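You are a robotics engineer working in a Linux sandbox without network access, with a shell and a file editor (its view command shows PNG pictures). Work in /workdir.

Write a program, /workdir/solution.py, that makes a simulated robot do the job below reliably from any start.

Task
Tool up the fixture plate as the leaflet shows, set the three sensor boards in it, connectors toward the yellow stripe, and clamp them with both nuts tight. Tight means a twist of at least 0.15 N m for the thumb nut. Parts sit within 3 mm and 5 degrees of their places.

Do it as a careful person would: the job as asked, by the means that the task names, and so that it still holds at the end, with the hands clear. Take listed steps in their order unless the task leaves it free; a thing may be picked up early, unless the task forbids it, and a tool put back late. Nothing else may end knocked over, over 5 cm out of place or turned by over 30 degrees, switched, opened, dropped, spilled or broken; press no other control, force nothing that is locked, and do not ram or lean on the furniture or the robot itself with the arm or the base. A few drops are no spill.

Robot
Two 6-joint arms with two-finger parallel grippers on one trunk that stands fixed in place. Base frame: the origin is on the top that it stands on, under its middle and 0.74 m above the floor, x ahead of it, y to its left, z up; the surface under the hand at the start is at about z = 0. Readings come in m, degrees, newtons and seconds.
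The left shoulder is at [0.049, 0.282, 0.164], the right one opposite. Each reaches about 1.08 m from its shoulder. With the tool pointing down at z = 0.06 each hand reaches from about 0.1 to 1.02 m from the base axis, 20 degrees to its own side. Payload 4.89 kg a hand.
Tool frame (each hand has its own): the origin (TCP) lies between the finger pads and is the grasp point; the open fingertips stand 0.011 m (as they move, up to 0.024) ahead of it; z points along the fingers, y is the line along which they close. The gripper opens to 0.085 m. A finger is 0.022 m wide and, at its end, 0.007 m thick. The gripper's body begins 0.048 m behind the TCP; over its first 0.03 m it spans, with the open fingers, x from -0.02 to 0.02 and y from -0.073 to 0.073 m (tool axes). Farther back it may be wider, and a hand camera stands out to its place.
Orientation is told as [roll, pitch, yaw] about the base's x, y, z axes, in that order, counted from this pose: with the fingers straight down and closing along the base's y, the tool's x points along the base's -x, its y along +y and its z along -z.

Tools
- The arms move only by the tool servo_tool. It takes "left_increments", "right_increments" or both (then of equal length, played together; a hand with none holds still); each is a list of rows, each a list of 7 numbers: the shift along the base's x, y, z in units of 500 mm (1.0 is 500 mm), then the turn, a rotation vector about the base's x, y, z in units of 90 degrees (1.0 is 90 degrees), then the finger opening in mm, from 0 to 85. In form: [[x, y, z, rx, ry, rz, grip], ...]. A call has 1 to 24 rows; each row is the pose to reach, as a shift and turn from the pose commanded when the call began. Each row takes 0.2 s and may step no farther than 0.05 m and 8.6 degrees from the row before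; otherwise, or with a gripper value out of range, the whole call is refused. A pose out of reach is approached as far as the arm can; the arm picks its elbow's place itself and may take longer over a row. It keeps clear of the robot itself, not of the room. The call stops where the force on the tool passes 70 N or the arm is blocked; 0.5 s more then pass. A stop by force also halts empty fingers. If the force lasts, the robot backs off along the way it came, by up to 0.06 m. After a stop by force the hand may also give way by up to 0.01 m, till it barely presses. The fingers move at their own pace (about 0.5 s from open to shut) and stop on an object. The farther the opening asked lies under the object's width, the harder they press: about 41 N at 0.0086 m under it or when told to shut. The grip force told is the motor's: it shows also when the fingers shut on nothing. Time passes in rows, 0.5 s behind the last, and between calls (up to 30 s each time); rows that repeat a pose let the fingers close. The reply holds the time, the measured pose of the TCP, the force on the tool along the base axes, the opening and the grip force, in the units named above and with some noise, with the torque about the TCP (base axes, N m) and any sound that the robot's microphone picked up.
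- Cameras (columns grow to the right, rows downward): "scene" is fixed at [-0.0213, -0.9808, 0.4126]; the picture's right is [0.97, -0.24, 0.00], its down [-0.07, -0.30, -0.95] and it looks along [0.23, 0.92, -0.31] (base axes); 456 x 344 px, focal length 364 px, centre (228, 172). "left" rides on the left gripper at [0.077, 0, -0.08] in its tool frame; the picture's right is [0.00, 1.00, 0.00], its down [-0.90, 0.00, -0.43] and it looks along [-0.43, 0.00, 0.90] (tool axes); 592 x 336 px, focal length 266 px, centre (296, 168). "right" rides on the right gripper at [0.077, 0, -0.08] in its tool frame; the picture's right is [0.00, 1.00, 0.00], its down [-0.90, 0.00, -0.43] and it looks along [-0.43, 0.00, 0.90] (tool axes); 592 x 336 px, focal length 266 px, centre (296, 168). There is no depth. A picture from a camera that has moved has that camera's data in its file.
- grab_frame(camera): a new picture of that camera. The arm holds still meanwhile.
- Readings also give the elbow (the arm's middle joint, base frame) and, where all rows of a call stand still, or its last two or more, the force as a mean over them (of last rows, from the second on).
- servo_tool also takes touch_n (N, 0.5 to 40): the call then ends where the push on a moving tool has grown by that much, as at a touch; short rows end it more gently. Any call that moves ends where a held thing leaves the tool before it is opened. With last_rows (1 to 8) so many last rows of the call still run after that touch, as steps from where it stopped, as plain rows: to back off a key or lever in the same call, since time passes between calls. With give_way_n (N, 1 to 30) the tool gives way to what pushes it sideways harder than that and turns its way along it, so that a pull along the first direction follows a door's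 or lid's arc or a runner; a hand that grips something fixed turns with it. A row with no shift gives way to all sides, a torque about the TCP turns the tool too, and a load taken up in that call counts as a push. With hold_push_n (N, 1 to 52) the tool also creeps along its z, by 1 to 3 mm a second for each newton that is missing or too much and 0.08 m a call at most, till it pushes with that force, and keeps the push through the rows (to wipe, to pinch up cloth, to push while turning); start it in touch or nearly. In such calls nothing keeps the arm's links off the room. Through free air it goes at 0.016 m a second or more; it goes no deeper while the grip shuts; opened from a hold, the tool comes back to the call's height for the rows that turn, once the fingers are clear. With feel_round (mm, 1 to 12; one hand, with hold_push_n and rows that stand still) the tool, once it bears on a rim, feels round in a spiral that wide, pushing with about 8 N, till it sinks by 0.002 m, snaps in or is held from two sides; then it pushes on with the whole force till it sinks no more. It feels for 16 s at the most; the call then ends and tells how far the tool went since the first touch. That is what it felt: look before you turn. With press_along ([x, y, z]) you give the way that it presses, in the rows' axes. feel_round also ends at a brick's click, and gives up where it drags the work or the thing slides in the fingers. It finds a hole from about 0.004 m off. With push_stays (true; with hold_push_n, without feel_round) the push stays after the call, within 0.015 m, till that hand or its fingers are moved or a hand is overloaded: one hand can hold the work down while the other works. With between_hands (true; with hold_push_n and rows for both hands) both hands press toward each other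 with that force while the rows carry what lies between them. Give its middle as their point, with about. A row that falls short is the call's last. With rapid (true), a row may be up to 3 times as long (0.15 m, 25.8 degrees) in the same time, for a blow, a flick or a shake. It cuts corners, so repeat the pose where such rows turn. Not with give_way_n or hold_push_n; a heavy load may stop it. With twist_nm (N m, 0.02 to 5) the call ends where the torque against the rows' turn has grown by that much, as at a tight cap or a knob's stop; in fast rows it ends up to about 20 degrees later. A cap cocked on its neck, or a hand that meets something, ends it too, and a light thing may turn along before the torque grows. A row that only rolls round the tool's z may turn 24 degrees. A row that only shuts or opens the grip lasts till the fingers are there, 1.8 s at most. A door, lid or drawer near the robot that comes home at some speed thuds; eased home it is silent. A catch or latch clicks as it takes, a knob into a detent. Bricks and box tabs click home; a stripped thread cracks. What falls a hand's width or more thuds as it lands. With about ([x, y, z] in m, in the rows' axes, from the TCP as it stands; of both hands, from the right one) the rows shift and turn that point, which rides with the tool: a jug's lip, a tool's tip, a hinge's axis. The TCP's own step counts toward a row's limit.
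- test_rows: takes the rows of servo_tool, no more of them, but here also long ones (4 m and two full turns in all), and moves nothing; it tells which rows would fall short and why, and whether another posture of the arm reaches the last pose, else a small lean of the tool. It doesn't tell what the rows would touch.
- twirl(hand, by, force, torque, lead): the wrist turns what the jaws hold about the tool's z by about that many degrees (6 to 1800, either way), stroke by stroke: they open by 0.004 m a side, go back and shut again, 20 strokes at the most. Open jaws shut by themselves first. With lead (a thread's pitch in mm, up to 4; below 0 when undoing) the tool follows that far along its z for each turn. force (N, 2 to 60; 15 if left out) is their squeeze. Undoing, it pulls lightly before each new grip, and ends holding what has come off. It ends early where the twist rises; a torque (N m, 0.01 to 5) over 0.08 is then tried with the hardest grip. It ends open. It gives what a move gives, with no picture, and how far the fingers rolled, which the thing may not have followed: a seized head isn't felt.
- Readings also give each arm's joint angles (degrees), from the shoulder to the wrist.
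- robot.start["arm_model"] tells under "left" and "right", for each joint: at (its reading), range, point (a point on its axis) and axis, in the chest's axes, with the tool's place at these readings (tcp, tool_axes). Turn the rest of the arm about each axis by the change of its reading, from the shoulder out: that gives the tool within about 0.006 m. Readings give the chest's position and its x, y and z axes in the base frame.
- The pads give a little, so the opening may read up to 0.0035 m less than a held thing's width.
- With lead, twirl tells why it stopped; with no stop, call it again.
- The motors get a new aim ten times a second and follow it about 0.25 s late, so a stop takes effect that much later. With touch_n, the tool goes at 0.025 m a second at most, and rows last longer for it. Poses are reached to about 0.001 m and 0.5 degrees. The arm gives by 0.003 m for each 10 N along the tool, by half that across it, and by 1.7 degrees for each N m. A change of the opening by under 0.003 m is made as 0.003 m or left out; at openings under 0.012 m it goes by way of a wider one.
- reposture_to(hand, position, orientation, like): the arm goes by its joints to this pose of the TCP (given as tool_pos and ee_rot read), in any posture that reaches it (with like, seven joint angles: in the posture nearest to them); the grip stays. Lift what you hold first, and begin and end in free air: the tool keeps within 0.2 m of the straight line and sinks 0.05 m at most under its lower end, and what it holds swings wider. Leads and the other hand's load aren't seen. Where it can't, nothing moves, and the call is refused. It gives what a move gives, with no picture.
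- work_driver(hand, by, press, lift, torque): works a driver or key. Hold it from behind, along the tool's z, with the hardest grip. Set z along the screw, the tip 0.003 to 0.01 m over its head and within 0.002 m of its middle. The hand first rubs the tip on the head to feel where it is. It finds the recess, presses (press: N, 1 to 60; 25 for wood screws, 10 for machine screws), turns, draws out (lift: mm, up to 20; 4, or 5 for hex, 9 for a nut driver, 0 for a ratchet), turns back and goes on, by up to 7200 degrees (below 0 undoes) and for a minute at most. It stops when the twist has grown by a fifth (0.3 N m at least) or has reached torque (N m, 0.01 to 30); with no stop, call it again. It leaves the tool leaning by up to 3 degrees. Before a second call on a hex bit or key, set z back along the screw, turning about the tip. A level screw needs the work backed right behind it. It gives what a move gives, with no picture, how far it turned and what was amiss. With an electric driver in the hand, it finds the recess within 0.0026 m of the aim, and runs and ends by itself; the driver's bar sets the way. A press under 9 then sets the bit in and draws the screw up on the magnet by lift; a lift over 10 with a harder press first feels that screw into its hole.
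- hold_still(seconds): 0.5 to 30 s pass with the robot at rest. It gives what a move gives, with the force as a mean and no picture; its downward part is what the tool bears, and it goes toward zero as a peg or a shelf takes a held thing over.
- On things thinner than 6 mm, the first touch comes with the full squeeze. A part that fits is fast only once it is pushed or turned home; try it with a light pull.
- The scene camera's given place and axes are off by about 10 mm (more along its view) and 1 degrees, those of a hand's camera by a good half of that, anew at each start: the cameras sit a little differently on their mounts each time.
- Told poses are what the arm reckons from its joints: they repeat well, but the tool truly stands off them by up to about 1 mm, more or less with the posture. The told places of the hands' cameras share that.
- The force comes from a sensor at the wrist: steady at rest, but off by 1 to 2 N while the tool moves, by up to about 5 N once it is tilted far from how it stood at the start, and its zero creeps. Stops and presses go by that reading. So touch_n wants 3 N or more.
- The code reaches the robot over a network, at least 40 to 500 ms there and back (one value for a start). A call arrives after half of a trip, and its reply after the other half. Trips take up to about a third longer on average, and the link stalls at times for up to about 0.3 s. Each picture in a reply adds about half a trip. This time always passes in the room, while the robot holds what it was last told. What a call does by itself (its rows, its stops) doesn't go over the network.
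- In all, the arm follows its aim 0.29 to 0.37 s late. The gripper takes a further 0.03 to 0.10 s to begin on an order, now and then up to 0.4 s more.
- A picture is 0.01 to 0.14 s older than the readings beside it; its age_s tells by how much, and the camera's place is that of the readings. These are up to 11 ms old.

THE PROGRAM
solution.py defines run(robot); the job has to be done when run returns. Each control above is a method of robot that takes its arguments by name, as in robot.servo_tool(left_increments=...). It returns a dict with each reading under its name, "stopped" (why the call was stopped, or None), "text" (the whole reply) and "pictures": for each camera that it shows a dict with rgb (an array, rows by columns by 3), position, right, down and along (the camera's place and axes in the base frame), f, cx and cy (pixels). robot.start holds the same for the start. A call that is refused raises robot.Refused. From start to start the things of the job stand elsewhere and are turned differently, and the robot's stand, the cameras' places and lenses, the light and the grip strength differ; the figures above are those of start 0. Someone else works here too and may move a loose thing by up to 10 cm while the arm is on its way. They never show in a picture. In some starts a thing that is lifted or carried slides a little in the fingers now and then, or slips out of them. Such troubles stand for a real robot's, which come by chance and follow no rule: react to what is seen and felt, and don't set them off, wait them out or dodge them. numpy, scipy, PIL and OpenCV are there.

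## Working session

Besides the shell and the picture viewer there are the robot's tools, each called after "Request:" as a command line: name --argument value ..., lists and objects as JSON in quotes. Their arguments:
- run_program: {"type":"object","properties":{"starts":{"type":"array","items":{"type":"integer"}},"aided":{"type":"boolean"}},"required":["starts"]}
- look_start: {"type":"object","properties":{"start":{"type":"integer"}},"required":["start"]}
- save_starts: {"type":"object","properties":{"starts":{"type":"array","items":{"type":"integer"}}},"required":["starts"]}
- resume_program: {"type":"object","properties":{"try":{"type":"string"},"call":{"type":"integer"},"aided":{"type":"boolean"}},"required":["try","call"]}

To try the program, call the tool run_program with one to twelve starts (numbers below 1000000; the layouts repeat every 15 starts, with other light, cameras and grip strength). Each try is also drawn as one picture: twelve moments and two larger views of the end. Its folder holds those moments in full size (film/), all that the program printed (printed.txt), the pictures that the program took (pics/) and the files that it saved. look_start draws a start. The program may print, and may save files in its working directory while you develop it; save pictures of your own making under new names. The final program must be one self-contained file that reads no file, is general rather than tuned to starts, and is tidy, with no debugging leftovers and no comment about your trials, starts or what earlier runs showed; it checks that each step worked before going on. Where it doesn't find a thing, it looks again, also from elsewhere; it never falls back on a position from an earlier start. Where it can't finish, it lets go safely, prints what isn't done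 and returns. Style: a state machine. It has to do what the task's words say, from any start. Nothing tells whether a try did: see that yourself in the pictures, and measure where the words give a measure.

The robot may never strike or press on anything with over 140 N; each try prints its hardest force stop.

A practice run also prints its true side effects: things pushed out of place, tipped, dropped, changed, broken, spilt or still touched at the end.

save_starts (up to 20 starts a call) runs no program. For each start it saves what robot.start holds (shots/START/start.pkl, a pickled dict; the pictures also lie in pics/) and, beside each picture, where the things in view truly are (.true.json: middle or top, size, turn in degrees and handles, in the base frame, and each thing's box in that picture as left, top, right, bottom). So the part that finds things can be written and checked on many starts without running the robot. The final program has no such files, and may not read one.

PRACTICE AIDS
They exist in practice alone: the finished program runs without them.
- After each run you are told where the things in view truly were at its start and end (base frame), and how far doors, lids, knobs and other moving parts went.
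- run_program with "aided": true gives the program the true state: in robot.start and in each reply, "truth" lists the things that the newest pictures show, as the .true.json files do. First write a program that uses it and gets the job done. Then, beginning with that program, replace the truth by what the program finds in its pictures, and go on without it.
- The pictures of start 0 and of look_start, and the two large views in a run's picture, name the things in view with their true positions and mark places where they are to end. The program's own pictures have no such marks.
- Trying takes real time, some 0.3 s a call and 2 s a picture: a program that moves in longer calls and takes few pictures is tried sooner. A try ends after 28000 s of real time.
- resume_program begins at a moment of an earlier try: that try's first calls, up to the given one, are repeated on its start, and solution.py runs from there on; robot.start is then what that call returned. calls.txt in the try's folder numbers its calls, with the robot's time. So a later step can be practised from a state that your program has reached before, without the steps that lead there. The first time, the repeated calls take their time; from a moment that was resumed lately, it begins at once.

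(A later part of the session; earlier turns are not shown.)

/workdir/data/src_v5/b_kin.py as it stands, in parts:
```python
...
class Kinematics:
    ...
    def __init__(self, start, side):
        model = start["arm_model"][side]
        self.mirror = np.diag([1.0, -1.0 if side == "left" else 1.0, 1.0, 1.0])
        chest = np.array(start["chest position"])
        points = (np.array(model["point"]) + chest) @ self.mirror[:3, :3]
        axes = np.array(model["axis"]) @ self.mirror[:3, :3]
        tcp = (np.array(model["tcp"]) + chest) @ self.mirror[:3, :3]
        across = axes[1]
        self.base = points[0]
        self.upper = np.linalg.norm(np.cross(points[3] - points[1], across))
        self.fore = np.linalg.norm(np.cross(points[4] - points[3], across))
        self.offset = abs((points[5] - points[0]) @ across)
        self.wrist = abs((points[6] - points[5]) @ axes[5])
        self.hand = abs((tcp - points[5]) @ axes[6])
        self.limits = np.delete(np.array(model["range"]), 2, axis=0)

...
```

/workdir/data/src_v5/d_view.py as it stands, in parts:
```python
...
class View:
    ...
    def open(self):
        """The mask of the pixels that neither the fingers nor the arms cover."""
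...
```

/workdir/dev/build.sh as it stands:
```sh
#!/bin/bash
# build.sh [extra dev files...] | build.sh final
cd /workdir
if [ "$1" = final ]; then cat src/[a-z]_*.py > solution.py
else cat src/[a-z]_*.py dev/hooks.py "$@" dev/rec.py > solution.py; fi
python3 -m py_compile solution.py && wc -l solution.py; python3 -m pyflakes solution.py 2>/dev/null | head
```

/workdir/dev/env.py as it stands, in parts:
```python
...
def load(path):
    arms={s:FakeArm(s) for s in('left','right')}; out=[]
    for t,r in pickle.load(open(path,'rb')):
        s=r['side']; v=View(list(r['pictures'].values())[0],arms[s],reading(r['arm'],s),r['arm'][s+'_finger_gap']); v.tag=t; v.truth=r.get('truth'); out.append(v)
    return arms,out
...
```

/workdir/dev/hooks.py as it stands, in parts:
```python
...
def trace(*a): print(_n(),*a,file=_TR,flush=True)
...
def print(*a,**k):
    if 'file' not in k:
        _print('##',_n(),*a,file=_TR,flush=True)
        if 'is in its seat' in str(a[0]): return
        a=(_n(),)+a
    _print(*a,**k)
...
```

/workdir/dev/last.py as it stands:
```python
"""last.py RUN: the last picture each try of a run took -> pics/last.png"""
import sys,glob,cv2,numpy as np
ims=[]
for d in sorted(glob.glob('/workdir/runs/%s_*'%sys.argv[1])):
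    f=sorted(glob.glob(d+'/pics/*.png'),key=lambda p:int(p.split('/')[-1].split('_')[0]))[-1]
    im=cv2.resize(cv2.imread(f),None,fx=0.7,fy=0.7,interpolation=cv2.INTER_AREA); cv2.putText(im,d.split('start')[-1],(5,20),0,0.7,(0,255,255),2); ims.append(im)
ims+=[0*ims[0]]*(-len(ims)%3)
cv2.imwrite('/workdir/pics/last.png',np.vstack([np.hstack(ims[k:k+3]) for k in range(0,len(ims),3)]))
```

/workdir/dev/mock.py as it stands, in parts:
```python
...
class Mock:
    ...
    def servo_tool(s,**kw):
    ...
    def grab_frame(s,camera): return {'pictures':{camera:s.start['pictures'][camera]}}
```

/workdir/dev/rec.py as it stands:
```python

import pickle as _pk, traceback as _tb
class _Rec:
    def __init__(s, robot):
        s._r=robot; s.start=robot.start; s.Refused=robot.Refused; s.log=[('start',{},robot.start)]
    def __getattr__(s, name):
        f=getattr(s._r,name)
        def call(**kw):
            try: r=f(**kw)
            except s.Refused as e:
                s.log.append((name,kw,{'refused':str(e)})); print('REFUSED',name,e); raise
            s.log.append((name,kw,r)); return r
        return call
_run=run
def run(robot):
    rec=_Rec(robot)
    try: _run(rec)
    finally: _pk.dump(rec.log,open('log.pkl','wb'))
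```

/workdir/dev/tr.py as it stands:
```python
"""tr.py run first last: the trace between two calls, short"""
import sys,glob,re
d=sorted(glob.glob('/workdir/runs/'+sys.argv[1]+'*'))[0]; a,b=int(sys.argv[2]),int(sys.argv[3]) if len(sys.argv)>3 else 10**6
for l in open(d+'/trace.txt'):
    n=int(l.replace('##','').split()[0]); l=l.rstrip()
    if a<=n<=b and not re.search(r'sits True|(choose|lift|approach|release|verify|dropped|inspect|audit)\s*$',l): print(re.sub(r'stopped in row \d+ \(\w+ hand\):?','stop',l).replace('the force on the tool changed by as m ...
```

```bash
cd /workdir; python3 dev/last.py 050; python3 - <<'E'
import glob,re,pickle
for d in sorted(glob.glob('runs/050_*')):
    tw=[]
    for l in open(d+'/trace.txt'):
        if ' twist ' in l:
            t=l.split('grip')[1].split(); tw.append('%s:g%s max %d'%(l.split()[2],t[0],max(abs(int(x)) for x in t[1:])))
    L=pickle.load(open(d+'/log.pkl','rb')); st=0;n=0
    for k in range(1,len(L)-1):
        if L[k][0]=='grab_frame' and L[k+1][0]=='servo_tool' and 'touch_n' in L[k+1][1]:
            n+=1; st+=bool(L[k+1][2].get('stopped'))
    print(d[9:],tw,'guarded',n,'stopped',st)
E
python3 dev/tr.py 050_start93333 272 284; python3 - <<'E'
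import pickle
L=pickle.load(open('/workdir/runs/050_start93333/log.pkl','rb'))
for k in range(276,282): print(k,L[k][0],(L[k][2].get('text') or '')[-260:].replace('\n',' | ') if L[k][0]=='test_rows' else L[k][2].get('stopped'))
E
```

```text
start1201 ['True:g39.2 max 32', 'True:g39.4 max 35', 'True:g39.1 max 37', 'True:g39.4 max 33'] guarded 17 stopped 0
start150004 ['True:g44.8 max 37', 'True:g44.3 max 35', 'True:g44.2 max 38', 'True:g44.0 max 37'] guarded 17 stopped 0
start20462 ['True:g41.3 max 36', 'False:g41.5 max 4', 'True:g41.3 max 36', 'True:g41.1 max 49', 'True:g41.4 max 37'] guarded 17 stopped 0
start481115 ['True:g39.1 max 37', 'True:g39.3 max 37', 'True:g39.3 max 38', 'True:g38.9 max 36'] guarded 17 stopped 0
start777776 ['True:g23.4 max 28', 'True:g23.3 max 26', 'True:g23.6 max 30', 'True:g23.4 max 28'] guarded 17 stopped 0
start93333 ['True:g33.2 max 35', 'True:g33.2 max 36', 'True:g33.4 max 40', 'True:g33.3 max 41'] guarded 17 stopped 0
## 280 The right hand did not get to a block.
280 choose 2.9s block (452.0 390.4 0.3|y-172.0 t0.0) right w60 o69 lean14 c14+3 -> ASIDE (360.0 280.0 0.0|y-165.0 t0.0)
276 test_rows right hand would fall short: row 24 (row 24: the arm would meet the other arm; short by 0.01 m and 0.0 degrees; no clear posture reaches the last pose from here; it does with the tool turned by [5.0, 14.0, 0.0] degrees about the base axes)
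277 test_rows right hand would fall short: row 24 (row 24: the arm would meet the other arm; short by 0.01 m and 0.0 degrees; no clear posture reaches the last pose from here; it does with the tool turned by [5.0, 14.0, 0.0] degrees about the base axes)
278 test_rows right hand would fall short: row 24 (row 24: the arm would meet the other arm; short by 0.01 m and 0.0 degrees; no clear posture reaches the last pose from here; it does with the tool turned by [5.0, 14.0, 0.0] degrees about the base axes)
279 test_rows right hand would fall short: row 24 (row 24: the arm would meet the other arm; short by 0.01 m and 0.0 degrees; no clear posture reaches the last pose from here; it does with the tool turned by [5.0, 14.0, 0.0] degrees about the base axes)
280 servo_tool None
281 servo_tool None
```

View /workdir/pics/last.png

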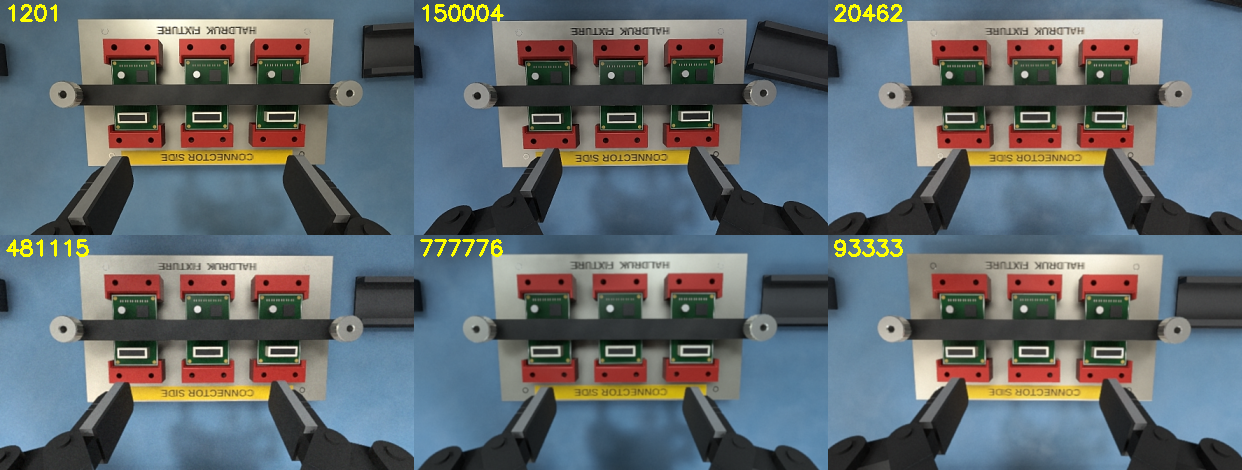

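```bash
cd /workdir && dev/build.sh final && cp solution.py data/final_v6.py && diff data/final_v5.py solution.py; grep -c -E "pickle|trace|truth" solution.py
```

```text
2605 solution.py
2031,2032c2031,2032
<     One picture cannot tell a shift along the tool's x from a slide along its z. A small offset
<     is taken as the former; a large one as the latter, unless a touch has told the height.
---
>     One picture can hardly tell a shift along the tool's x from a slide along its z. A small offset is taken
>     as the former; a large one as the latter, unless a touch has told the height or a shift fits far better.
2040c2040,2042
<     steps, pitch = np.arange(-0.006, 0.0091, 0.003), 0.7 if part.kind in ROUND else 4.0
---
>     bite = fingertip(view.gap) - apply(held, part.shape.skin(0.008))[:, 2].min()
>     slides = [pose((0, 0, z)) for z in np.arange(-0.006, max(bite, 0.0091), 0.003)]
>     shifts = [pose((x, 0, 0)) for x in np.arange(-0.012, 0.0121, 0.003)]
2042,2045c2044,2047
<     if height_known:
<         best = fit(3.0, 0.3, pitch, [pose((step, 0, 0)) for step in steps[:-1]] + swings)
<     else:
<         best, slid = fit(0.8, 0.4, 0.5, [pose()]), fit(0.5, 5.0, pitch, [pose((0, 0, step)) for step in steps] + swings)
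---
>     pitch = 0.7 if part.kind in ROUND else 4.0
>     best = shifted = fit(3.0, 0.3, pitch, shifts + swings)
>     if not height_known:
>         best, slid = fit(0.8, 0.4, 0.5, [pose()]), fit(0.5, 5.0, pitch, slides + swings)
2047a2050,2051
>         if shifted.support > best.support + 0.15:
>             best = shifted
2451a2456,2457
>             if not self.holding():
>                 return self.dropped
2456c2462
<             arm.move(raised(target, seat.entry + 0.005), 0.005)
---
>             arm.move(raised(target, seat.entry + 0.005), 0.004, touch_n=force)
0
```

Request:
run_program --starts '[300,5016,61207,123458,250014,999985]'

```text
start 300: the program ran to its end; ended at 1836 s after 657 calls; force stops 0; side effects: none; picture: runs/051_start300/film.png
truly, at the start (base frame, m): stop block middle [0.369, 0.203, 0.011], turned 153.0 degrees; sensor board middle [0.287, 0.456, 0.006], turned -47.0 degrees; support pin middle [0.37, -0.32, 0.012], turned 98.0 degrees; stop block middle [0.54, 0.203, 0.011], turned 36.0 degrees; stop block middle [0.452, 0.247, 0.011], turned 107.0 degrees; support pin middle [0.441, -0.493, 0.012], turned 16.0 degrees; stop block middle [0.356, 0.31, 0.011], turned 25.0 degrees; stop block middle [0.46, 0.388, 0.011], turned -97.0 degrees; sensor board middle [0.479, 0.054, 0.006], turned -30.0 degrees; hold-down bar middle [0.369, -0.235, 0.008], turned 3.0 degrees; spacer sleeve middle [0.431, -0.393, 0.01], turned 115.0 degrees; spacer sleeve middle [0.45, -0.156, 0.01], turned 66.0 degrees; thumb nut middle [0.347, -0.382, 0.01], turned -109.0 degrees; thumb nut middle [0.408, -0.064, 0.01], turned 159.0 degrees; leaflet middle [0.639, -0.078, 0.133], turned -89.0 degrees; black antistatic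 tote middle [0.61, 0.39, 0.028], turned -90.0 degrees
truly, at the end (base frame, m): stop block middle [0.258, -0.122, 0.053], turned -90.0 degrees; stop block middle [0.352, -0.122, 0.053], turned 90.0 degrees; sensor board middle [0.305, 0.042, 0.062], turned -90.0 degrees; stop block middle [0.258, -0.04, 0.053], turned -90.0 degrees; stop block middle [0.352, -0.04, 0.053], turned 90.0 degrees; sensor board middle [0.304, -0.122, 0.062], turned -90.0 degrees; stop block middle [0.352, 0.042, 0.053], turned 90.0 degrees; stop block middle [0.258, 0.042, 0.053], turned -90.0 degrees; sensor board middle [0.305, -0.04, 0.062], turned -90.0 degrees; hold-down bar middle [0.305, -0.041, 0.066], turned -90.0 degrees; thumb nut middle [0.305, -0.177, 0.083], turned -139.0 degrees; thumb nut middle [0.305, 0.097, 0.083], turned 143.0 degrees
A pin is in its seat.
A pin is in its seat.
A pin is set down to be taken again.
A pin is in its seat.
A block is in its seat.
A block is in its seat.
A block is in its seat.
A block slipped out of the fingers.
A block is in its seat.
A block is in its seat.
A block is in its seat.
A board is in its seat.
A board is set down to be taken again.
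A board is in its seat.
A board is set down to be taken again.
A board slipped out of the fingers.
A board is in its seat.
A sleeve is in its seat.
A sleeve is in its seat.
A bar is in its seat.
A nut is in its seat.
A nut is set down to be taken again.
A nut is in its seat.
The job is done.

start 5016: the program ran to its end; ended at 1244 s after 551 calls; force stops 0; side effects: none; picture: runs/051_start5016/film.png
truly, at the start (base frame, m): support pin middle [0.191, -0.171, 0.012], turned -113.0 degrees; stop block middle [0.394, 0.206, 0.011], turned 149.0 degrees; stop block middle [0.324, 0.145, 0.011], turned 14.0 degrees; sensor board middle [0.451, 0.33, 0.006], turned -3.0 degrees; support pin middle [0.287, -0.309, 0.012], turned 112.0 degrees; stop block middle [0.316, 0.231, 0.011], turned -102.0 degrees; stop block middle [0.467, 0.126, 0.011], turned -44.0 degrees; sensor board middle [0.224, 0.238, 0.024], turned -25.0 degrees; support pin middle [0.435, -0.395, 0.012], turned 3.0 degrees; stop block middle [0.369, 0.365, 0.011], turned -119.0 degrees; stop block middle [0.484, 0.0, 0.011], turned -140.0 degrees; sensor board middle [0.433, -0.112, 0.006], turned 143.0 degrees; spacer sleeve middle [0.417, -0.319, 0.01], turned -85.0 degrees; spacer sleeve middle [0.165, -0.458, 0.01], turned 85.0 degrees; thumb nut middle [0.344, -0.43, 0.01], turned 74.0 degrees; thumb nut middle [0.344, -0.523, 0.01], turned 1.0 degrees
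truly, at the end (base frame, m): stop block middle [0.352, -0.09, 0.053], turned 90.0 degrees; stop block middle [0.352, -0.008, 0.053], turned 90.0 degrees; sensor board middle [0.305, -0.09, 0.062], turned -90.0 degrees; sensor board middle [0.305, -0.008, 0.062], turned -90.0 degrees; stop block middle [0.352, -0.172, 0.053], turned 90.0 degrees; sensor board middle [0.304, -0.173, 0.062], turned -90.0 degrees; spacer sleeve middle [0.305, -0.227, 0.052], turned -55.0 degrees; thumb nut middle [0.344, -0.43, 0.01], turned 74.0 degrees; thumb nut middle [0.344, -0.523, 0.01], turned 1.0 degrees
A pin is in its seat.
A pin is in its seat.
A pin is in its seat.
A block is in its seat.
A block is in its seat.
A block is in its seat.
A block is in its seat.
A block is in its seat.
A block is in its seat.
A board is in its seat.
A board is in its seat.
A board is set down to be taken again.
A board is in its seat.
A sleeve is in its seat.
A sleeve was not gripped.
A sleeve was not found.
Not done: 1 x sleeve not set, 1 x bar not set, 2 x nut not set.

start 61207: the program ran to its end; ended at 1541 s after 512 calls; force stops 0; side effects: none; picture: runs/051_start61207/film.png
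truly, at the start (base frame, m): support pin middle [0.16, -0.329, 0.012], turned -167.0 degrees; stop block middle [0.45, 0.063, 0.011], turned 124.0 degrees; stop block middle [0.138, 0.201, 0.011], turned 78.0 degrees; sensor board middle [0.239, 0.261, 0.023], turned 33.0 degrees; stop block middle [0.35, 0.159, 0.011], turned -131.0 degrees; stop block middle [0.435, 0.274, 0.011], turned -2.0 degrees; sensor board middle [0.356, 0.339, 0.006], turned 91.0 degrees; support pin middle [0.241, -0.499, 0.012], turned -116.0 degrees; stop block middle [0.416, 0.404, 0.011], turned -45.0 degrees; stop block middle [0.458, 0.202, 0.011], turned 117.0 degrees; sensor board middle [0.166, 0.041, 0.006], turned 29.0 degrees; hold-down bar middle [0.404, -0.265, 0.008], turned 2.0 degrees; spacer sleeve middle [0.355, -0.462, 0.01], turned 96.0 degrees; spacer sleeve middle [0.324, -0.325, 0.01], turned -9.0 degrees; thumb nut middle [0.398, -0.394, 0.01], turned 90.0 degrees; thumb nut middle [0.493, -0.34, 0.01], turned 115.0 degrees
truly, at the end (base frame, m): stop block middle [0.352, -0.122, 0.053], turned 90.0 degrees; stop block middle [0.258, -0.122, 0.053], turned -90.0 degrees; sensor board middle [0.305, 0.042, 0.062], turned -90.0 degrees; stop block middle [0.258, 0.042, 0.053], turned -90.0 degrees; stop block middle [0.258, -0.04, 0.053], turned -90.0 degrees; sensor board middle [0.305, -0.122, 0.062], turned -90.0 degrees; stop block middle [0.352, 0.042, 0.053], turned 90.0 degrees; stop block middle [0.352, -0.04, 0.053], turned 90.0 degrees; sensor board middle [0.304, -0.04, 0.062], turned -90.0 degrees; hold-down bar middle [0.305, -0.039, 0.066], turned 90.0 degrees; spacer sleeve middle [0.305, -0.177, 0.052], turned -9.0 degrees; thumb nut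 middle [0.305, -0.177, 0.083], turned 102.0 degrees; thumb nut middle [0.305, 0.097, 0.083], turned 138.0 degrees
A pin is in its seat.
A pin is in its seat.
A pin is set down to be taken again.
A pin is in its seat.
A block is in its seat.
A block is in its seat.
A block is in its seat.
A block is in its seat.
A block is in its seat.
A block is in its seat.
A board is in its seat.
A board is in its seat.
A board is in its seat.
A sleeve is in its seat.
A sleeve is in its seat.
A bar is in its seat.
A nut is in its seat.
A nut is in its seat.
The job is done.

start 123458: the program ran to its end; ended at 1920 s after 695 calls; force stops 0; side effects: none; picture: runs/051_start123458/film.png
truly, at the start (base frame, m): support pin middle [0.246, -0.597, 0.012], turned -25.0 degrees; stop block middle [0.374, 0.16, 0.011], turned -147.0 degrees; stop block middle [0.499, -0.059, 0.011], turned -84.0 degrees; sensor board middle [0.369, 0.371, 0.006], turned -130.0 degrees; support pin middle [0.413, -0.145, 0.012], turned -33.0 degrees; stop block middle [0.403, 0.275, 0.011], turned -97.0 degrees; support pin middle [0.285, -0.389, 0.012], turned 168.0 degrees; stop block middle [0.351, 0.244, 0.011], turned 105.0 degrees; stop block middle [0.438, -0.037, 0.011], turned -72.0 degrees; sensor board middle [0.498, 0.069, 0.006], turned 180.0 degrees; hold-down bar middle [0.467, -0.263, 0.008], turned 83.0 degrees; spacer sleeve middle [0.403, -0.502, 0.01], turned -97.0 degrees; thumb nut middle [0.402, -0.354, 0.01], turned 153.0 degrees; thumb nut middle [0.338, -0.396, 0.01], turned -40.0 degrees; price list book middle [0.61, -0.56, 0.008], turned -84.0 degrees; leaflet middle [0.634, -0.14, 0.133], turned -90.0 degrees
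truly, at the end (base frame, m): stop block middle [0.352, -0.222, 0.053], turned 90.0 degrees; stop block middle [0.352, -0.14, 0.053], turned 90.0 degrees; sensor board middle [0.305, -0.058, 0.062], turned -90.0 degrees; stop block middle [0.258, -0.058, 0.053], turned -90.0 degrees; stop block middle [0.258, -0.222, 0.053], turned -90.0 degrees; sensor board middle [0.305, -0.14, 0.062], turned -90.0 degrees; stop block middle [0.352, -0.058, 0.053], turned 90.0 degrees; stop block middle [0.258, -0.14, 0.053], turned -90.0 degrees; sensor board middle [0.305, -0.222, 0.062], turned -90.0 degrees; hold-down bar middle [0.305, -0.14, 0.066], turned 90.0 degrees; spacer sleeve middle [0.304, -0.277, 0.052], turned 137.0 degrees; thumb nut middle [0.305, -0.277, 0.083], turned 136.0 degrees; thumb nut middle [0.305, -0.003, 0.083], turned -63.0 degrees
A pin does not show under the hand.
A pin is in its seat.
A pin is in its seat.
A pin is set down to be taken again.
A pin is in its seat.
A block slipped out of the fingers.
A block is in its seat.
A block is in its seat.
A block is in its seat.
A block is in its seat.
A block is in its seat.
A block is in its seat.
A board is in its seat.
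A board is in its seat.
A board is set down to be taken again.
A board is in its seat.
A sleeve is in its seat.
A sleeve is in its seat.
A bar is in its seat.
A nut is in its seat.
A nut is in its seat.
The job is done.

start 250014: the program ran to its end; ended at 1618 s after 615 calls; force stops 0; side effects: none; picture: runs/051_start250014/film.png
truly, at the start (base frame, m): support pin middle [0.393, -0.193, 0.012], turned -169.0 degrees; stop block middle [0.383, 0.625, 0.011], turned 50.0 degrees; stop block middle [0.462, 0.242, 0.011], turned -141.0 degrees; sensor board middle [0.31, 0.405, 0.025], turned 128.0 degrees; support pin middle [0.334, -0.143, 0.012], turned -83.0 degrees; stop block middle [0.415, 0.481, 0.011], turned -179.0 degrees; stop block middle [0.259, 0.654, 0.011], turned 2.0 degrees; sensor board middle [0.176, 0.246, 0.006], turned -89.0 degrees; support pin middle [0.377, -0.141, 0.012], turned -104.0 degrees; stop block middle [0.55, 0.411, 0.011], turned 118.0 degrees; stop block middle [0.443, 0.527, 0.011], turned 174.0 degrees; sensor board middle [0.44, 0.373, 0.006], turned 9.0 degrees; hold-down bar middle [0.457, 0.009, 0.008], turned 83.0 degrees; spacer sleeve middle [0.261, -0.057, 0.01], turned 118.0 degrees; thumb nut middle [0.328, -0.063, 0.01], turned -178.0 degrees; board rest middle [0.278, 0.458, 0.009], turned -84.0 degrees
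truly, at the end (base frame, m): stop block middle [0.258, 0.16, 0.053], turned -90.0 degrees; stop block middle [0.352, 0.078, 0.053], turned 90.0 degrees; sensor board middle [0.306, 0.16, 0.062], turned -90.0 degrees; stop block middle [0.352, 0.16, 0.053], turned 90.0 degrees; stop block middle [0.258, 0.242, 0.053], turned -90.0 degrees; sensor board middle [0.305, 0.078, 0.062], turned -90.0 degrees; stop block middle [0.258, 0.078, 0.053], turned -90.0 degrees; stop block middle [0.352, 0.242, 0.053], turned 90.0 degrees; sensor board middle [0.306, 0.242, 0.062], turned -90.0 degrees; hold-down bar middle [0.305, 0.16, 0.066], turned 90.0 degrees; spacer sleeve middle [0.305, 0.023, 0.052], turned 117.0 degrees; thumb nut middle [0.305, 0.297, 0.083], turned 145.0 degrees; thumb nut middle [0.305, 0.023, 0.083], turned 162.0 degrees
A pin is in its seat.
A pin is in its seat.
A pin is in its seat.
A block is in its seat.
A block does not show under the hand.
A block is in its seat.
A block is in its seat.
A block is in its seat.
A block is in its seat.
A block is in its seat.
A board is in its seat.
A board is in its seat.
A board is set down to be taken again.
A board is in its seat.
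A sleeve is in its seat.
A sleeve is in its seat.
A bar is in its seat.
A nut is in its seat.
A nut is in its seat.
The job is done.

start 999985: the program ran to its end; ended at 1683 s after 574 calls; force stops 0; side effects: none; picture: runs/051_start999985/film.png
truly, at the start (base frame, m): support pin middle [0.46, -0.335, 0.012], turned 97.0 degrees; stop block middle [0.388, 0.302, 0.011], turned -99.0 degrees; stop block middle [0.174, 0.207, 0.011], turned -146.0 degrees; sensor board middle [0.285, 0.419, 0.026], turned 125.0 degrees; support pin middle [0.351, -0.155, 0.012], turned 104.0 degrees; stop block middle [0.398, 0.602, 0.011], turned 50.0 degrees; stop block middle [0.469, 0.172, 0.011], turned -87.0 degrees; sensor board middle [0.454, 0.469, 0.006], turned 176.0 degrees; support pin middle [0.357, -0.206, 0.012], turned -104.0 degrees; stop block middle [0.384, 0.437, 0.011], turned -129.0 degrees; stop block middle [0.566, 0.272, 0.011], turned -41.0 degrees; hold-down bar middle [0.435, -0.042, 0.008], turned 73.0 degrees; spacer sleeve middle [0.36, -0.386, 0.01], turned 14.0 degrees; spacer sleeve middle [0.332, -0.248, 0.01], turned 60.0 degrees; thumb nut middle [0.26, -0.133, 0.01], turned 170.0 degrees; leaflet middle [0.63, -0.019, 0.133], turned -92.0 degrees
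truly, at the end (base frame, m): stop block middle [0.258, 0.06, 0.053], turned -90.0 degrees; stop block middle [0.352, 0.06, 0.053], turned 90.0 degrees; sensor board middle [0.306, 0.06, 0.062], turned -90.0 degrees; stop block middle [0.352, 0.142, 0.053], turned 90.0 degrees; stop block middle [0.258, -0.022, 0.053], turned -90.0 degrees; sensor board middle [0.306, 0.142, 0.062], turned -90.0 degrees; stop block middle [0.352, -0.022, 0.053], turned 90.0 degrees; stop block middle [0.258, 0.142, 0.053], turned -90.0 degrees; sensor board middle [0.305, -0.022, 0.062], turned -90.0 degrees; hold-down bar middle [0.305, 0.061, 0.066], turned 90.0 degrees; thumb nut middle [0.305, -0.077, 0.083], turned 133.0 degrees; thumb nut middle [0.305, 0.197, 0.083], turned -116.0 degrees
A pin is in its seat.
A pin is in its seat.
A pin is in its seat.
A block is in its seat.
A block is in its seat.
A block is in its seat.
A block is in its seat.
A block is in its seat.
A block is in its seat.
A board is in its seat.
A board is set down to be taken again.
A board is in its seat.
A board is set down to be taken again.
A board is in its seat.
A sleeve is in its seat.
A sleeve is in its seat.
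A bar is in its seat.
A nut is in its seat.
A nut is in its seat.
The job is done.
```

```bash
cd /workdir && d=runs/051_start5016 && tail -130 $d/calls.txt | awk '{printf "%s:%d%s ", $1, $2, ($4=="servo_tool"?"":($4=="test_rows"?"T":"G"))}'; echo; python3 - <<'E'
import glob,json,cv2,numpy as np
d='runs/051_start5016'
fs=sorted(glob.glob(d+'/pics/*.png'),key=lambda p:int(p.split('/')[-1].split('_')[0]))
ims=[]
for f in fs[-6:]:
    j=json.load(open(f[:-4]+'.json')); n=f.split('/')[-1][:-4]; print(n,j['position'],j['along'])
    im=cv2.resize(cv2.imread(f),None,fx=0.75,fy=0.75,interpolation=cv2.INTER_AREA); cv2.putText(im,n,(5,20),0,0.7,(0,255,255),2); ims.append(im)
top=np.vstack([np.hstack(ims[k:k+3]) for k in range(0,6,3)])
film=cv2.imread(d+'/film.png')[600:]; film=cv2.resize(film,(top.shape[1],int(film.shape[0]*top.shape[1]/film.shape[1])))
cv2.imwrite('pics/m.png',np.vstack([top,film]))
E
```

```text
422:926 423:926G 424:927T 425:931 426:934 427:934G 428:934T 429:939 430:940 431:940G 432:944 433:944G 434:949 435:954 436:954G 437:959 438:961 439:961G 440:966 441:970 442:970G 443:979T 444:984 445:986 446:986G 447:987T 448:992 449:992G 450:995 451:995G 452:1000 453:1005 454:1006 455:1006G 456:1010 457:1010G 458:1013 459:1014G 460:1019 461:1020 462:1020G 463:1025 464:1028 465:1028G 466:1032 467:1032G 468:1035 469:1035G 470:1038 471:1038G 472:1042 473:1042G 474:1045 475:1045G 476:1050 477:1052 478:1057 479:1057G 480:1061 481:1061G 482:1064 483:1064G 484:1069 485:1070 486:1071G 487:1075 488:1079 489:1079G 490:1082 491:1082G 492:1086 493:1086G 494:1088 495:1088G 496:1092 497:1092G 498:1096 499:1096G 500:1124 501:1125 502:1125G 503:1125T 504:1130 505:1130G 506:1131T 507:1136 508:1138 509:1139G 510:1144 511:1145 512:1145G 513:1148 514:1149G 515:1149T 516:1154 517:1154G 518:1154T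 519:1159 520:1163 521:1163G 522:1168 523:1170 524:1170G 525:1178 526:1178G 527:1178T 528:1183 529:1188 530:1190 531:1190G 532:1190T 533:1195 534:1200 535:1205 536:1206 537:1206G 538:1209 539:1209G 540:1214 541:1219 542:1221 543:1221G 544:1228 545:1230 546:1230G 547:1235 548:1235G 549:1238 550:1238G 551:1243 
593_right [0.366, -0.0863, 0.2553] [0.0281, -0.0281, -0.9992]
595_right [0.4308, -0.1617, 0.243] [-0.2798, 0.3327, -0.9006]
599_right [0.336, -0.046, 0.2437] [0.272, -0.3295, -0.9042]
602_right [0.1735, -0.422, 0.4152] [-0.0329, -0.1801, -0.9831]
604_right [0.1311, -0.4503, 0.415] [0.1767, -0.0333, -0.9837]
606_right [0.1468, -0.4277, 0.415] [0.0987, -0.149, -0.9839]
```

View /workdir/pics/m.png

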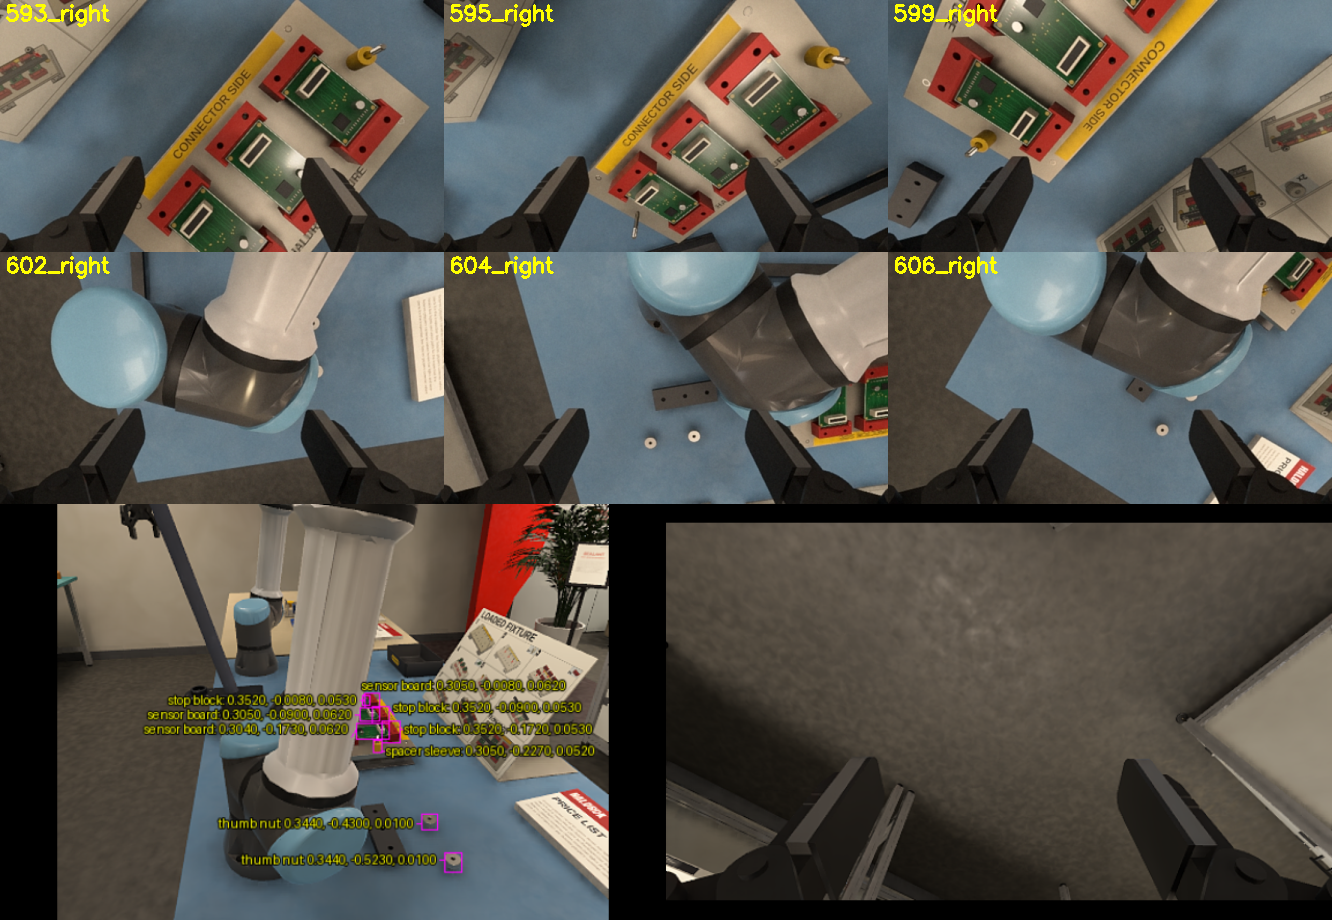

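```bash
cd /workdir && python3 - <<'E'
import glob,json,cv2,numpy as np
d='runs/051_start5016'
fs=sorted(glob.glob(d+'/pics/*.png'),key=lambda p:int(p.split('/')[-1].split('_')[0]))
G=[int(l.split()[0]) for l in open(d+'/calls.txt') if 'grab' in l]
print(len(fs),len(G))
ims=[]
for f,c in list(zip(fs[::-1],G[::-1]))[::-1]:
    j=json.load(open(f[:-4]+'.json')); n=f.split('/')[-1][:-4]; p,a=np.array(j['position']),np.array(j['along']); t=p-a*p[2]/a[2]
    if c>330 and np.hypot(t[0]-0.165,t[1]+0.458)<0.22 and c<545:
        print(c,n,p.round(2),t[:2].round(2))
        im=cv2.resize(cv2.imread(f),None,fx=0.6,fy=0.6,interpolation=cv2.INTER_AREA); cv2.putText(im,'%d %s'%(c,n),(5,20),0,0.6,(0,255,255),2); ims.append(im)
ims=ims[:20]; ims+=[0*ims[0]]*(-len(ims)%4)
cv2.imwrite('pics/m.png',np.vstack([np.hstack(ims[k:k+4]) for k in range(0,len(ims),4)]))
E
```

```text
163 160
333 379_right [ 0.22 -0.47  0.17] [ 0.16 -0.46]
341 388_right [ 0.19 -0.46  0.21] [ 0.18 -0.46]
344 391_right [ 0.18 -0.44  0.21] [ 0.18 -0.45]
347 394_right [ 0.18 -0.47  0.21] [ 0.18 -0.47]
352 399_right [ 0.17 -0.64  0.23] [ 0.16 -0.41]
355 402_right [ 0.35 -0.46  0.23] [ 0.12 -0.46]
359 407_right [ 0.13 -0.46  0.41] [ 0.21 -0.46]
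361 409_right [ 0.17 -0.42  0.41] [ 0.17 -0.5 ]
366 414_right [ 0.14 -0.48  0.41] [ 0.19 -0.43]
417 467_right [ 0.27 -0.28  0.49] [ 0.28 -0.28]
419 469_right [ 0.32 -0.6   0.49] [ 0.33 -0.6 ]
446 498_right [ 0.14 -0.48  0.42] [ 0.2  -0.43]
449 501_right [ 0.14 -0.43  0.41] [ 0.19 -0.49]
451 503_right [ 0.17 -0.42  0.41] [ 0.16 -0.5 ]
497 551_right [ 0.26 -0.3   0.49] [ 0.26 -0.3 ]
499 553_right [ 0.3  -0.62  0.49] [ 0.31 -0.62]
```

View /workdir/pics/m.png

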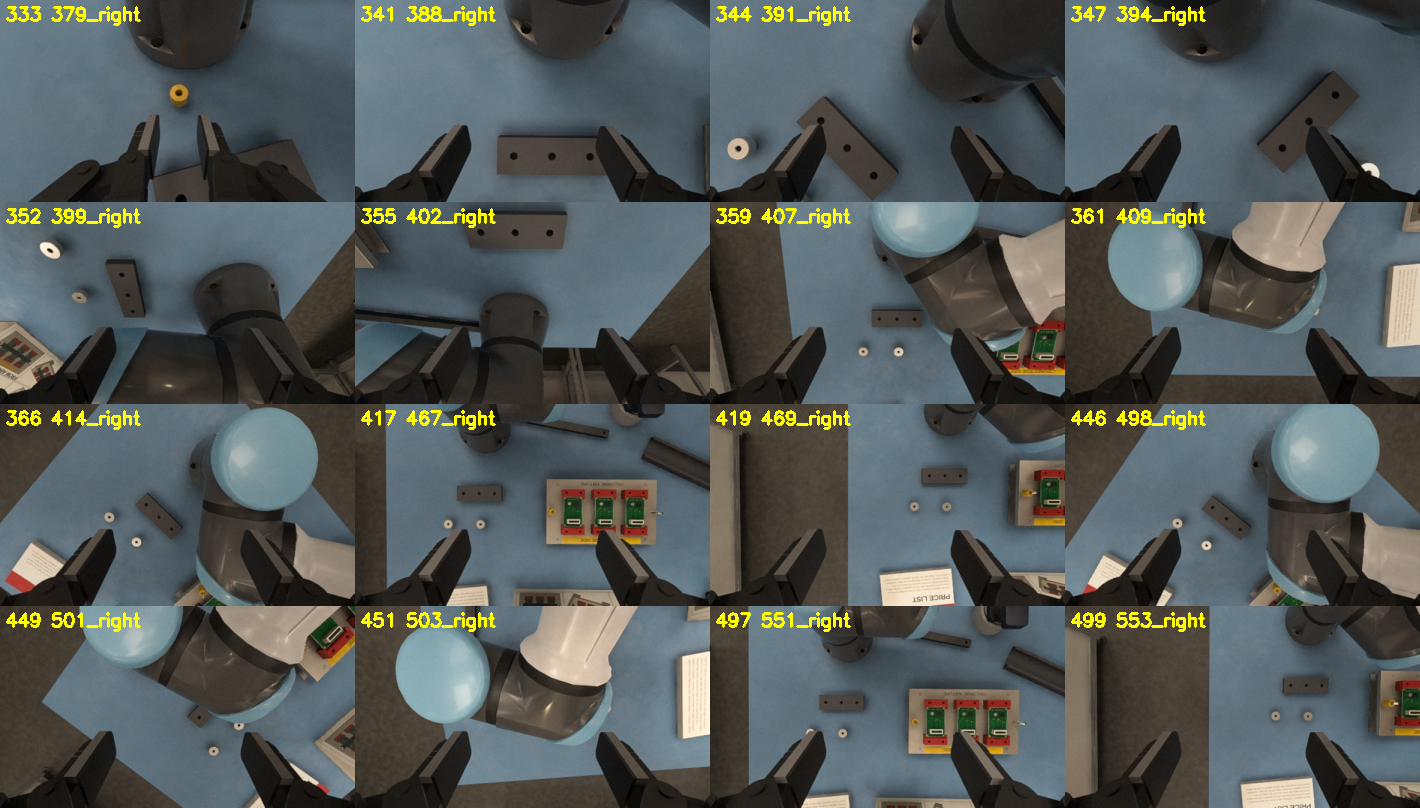

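```bash
cd /workdir && sed -n '330,342p' runs/051_start5016/calls.txt | tr '\n' ';'; cat > solution.py <<'E'
def show(tag, r):
    print(tag, [l for l in r["text"].split("\n") if any(w in l for w in ("right_tool", "right_finger", "right_ft_force", "stop", "sound", "heard"))])
    print("   ", [(t["centre"], t.get("tilt")) for t in r.get("truth") or [] if "sleeve" in t["name"]])
def run(robot):
    show("start", robot.start)
    print(robot.start["arm_model"]["right"]["point"][0])
    for camera in ("scene", "right"):
        show(camera, robot.grab_frame(camera=camera))
    for k in range(4):
        show("down", robot.servo_tool(right_increments=[[0, 0, 0, 0, 0, 0, 27]]))
        show("scene", robot.grab_frame(camera="scene"))
        show("right", robot.grab_frame(camera="right"))
E
```

```text
330 711.5 s servo_tool;331 711.7 s grab_frame;332 717.3 s servo_tool;333 717.5 s grab_frame;334 718.7 s servo_tool;335 721.1 s servo_tool;336 722.2 s servo_tool;337 724.0 s servo_tool;338 725.5 s servo_tool;339 725.8 s test_rows;340 728.0 s servo_tool;341 728.1 s grab_frame;342 728.8 s test_rows;
```

Request:
resume_program --try "051_start5016" --call 335 --aided true

```text
start 5016: the program ran to its end; ended at 727 s after 14 calls; force stops 0; side effects: none; picture: runs/052_start5016/film.png
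truly, at the start (base frame, m): support pin middle [0.191, -0.171, 0.012], turned -113.0 degrees; stop block middle [0.394, 0.206, 0.011], turned 149.0 degrees; stop block middle [0.324, 0.145, 0.011], turned 14.0 degrees; sensor board middle [0.451, 0.33, 0.006], turned -3.0 degrees; support pin middle [0.287, -0.309, 0.012], turned 112.0 degrees; stop block middle [0.316, 0.231, 0.011], turned -102.0 degrees; stop block middle [0.467, 0.126, 0.011], turned -44.0 degrees; sensor board middle [0.224, 0.238, 0.024], turned -25.0 degrees; support pin middle [0.435, -0.395, 0.012], turned 3.0 degrees; stop block middle [0.369, 0.365, 0.011], turned -119.0 degrees; stop block middle [0.484, 0.0, 0.011], turned -140.0 degrees; sensor board middle [0.433, -0.112, 0.006], turned 143.0 degrees; spacer sleeve middle [0.417, -0.319, 0.01], turned -85.0 degrees; spacer sleeve middle [0.165, -0.458, 0.01], turned 85.0 degrees; thumb nut middle [0.344, -0.43, 0.01], turned 74.0 degrees; thumb nut middle [0.344, -0.523, 0.01], turned 1.0 degrees
truly, at the end (base frame, m): stop block middle [0.352, -0.09, 0.053], turned 90.0 degrees; sensor board middle [0.305, -0.09, 0.062], turned -90.0 degrees; stop block middle [0.258, -0.09, 0.053], turned -90.0 degrees; stop block middle [0.258, -0.172, 0.053], turned -90.0 degrees; sensor board middle [0.304, -0.173, 0.062], turned -90.0 degrees; thumb nut middle [0.344, -0.43, 0.01], turned 74.0 degrees; thumb nut middle [0.344, -0.523, 0.01], turned 1.0 degrees; pin holder middle [0.255, -0.435, 0.008], turned -90.0 degrees; price list book middle [0.61, -0.51, 0.008], turned -84.0 degrees
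start ['right_tool_pos: [0.1832, -0.4636, 0.0287]', 'right_ft_force: [3.1, -4.0, -1.6]', 'right_finger_gap: 0.0276']
    [([0.305, -0.227, 0.052], 0), ([0.094, -0.389, 0.01], 0)]
[0.06, -0.42, 0.0]
scene []
    []
right []
    []
down ['right_tool_pos: [0.1833, -0.4636, 0.0287]', 'right_ft_force: [3.1, -3.8, -1.5]', 'right_finger_gap: 0.0276']
    []
scene []
    []
right []
    []
down ['right_tool_pos: [0.1833, -0.4636, 0.0287]', 'right_ft_force: [2.9, -3.6, -1.4]', 'right_finger_gap: 0.0276']
    []
scene []
    []
right []
    []
down ['right_tool_pos: [0.1833, -0.4636, 0.0287]', 'right_ft_force: [2.9, -3.8, -1.5]', 'right_finger_gap: 0.0276']
    []
scene []
    []
right []
    []
down ['right_tool_pos: [0.1833, -0.4636, 0.0287]', 'right_ft_force: [2.8, -3.8, -1.5]', 'right_finger_gap: 0.0276']
    []
scene []
    []
right []
    []
```

```bash
cd /workdir && cp solution.py dev/probe.py; cp data/final_v6.py solution.py
```

```text
(no output)
```

```bash
cd /workdir && cmp solution.py data/final_v6.py && echo same && python3 dev/last.py 051 && cp pics/last.png pics/last051.png
```

```text
same
```

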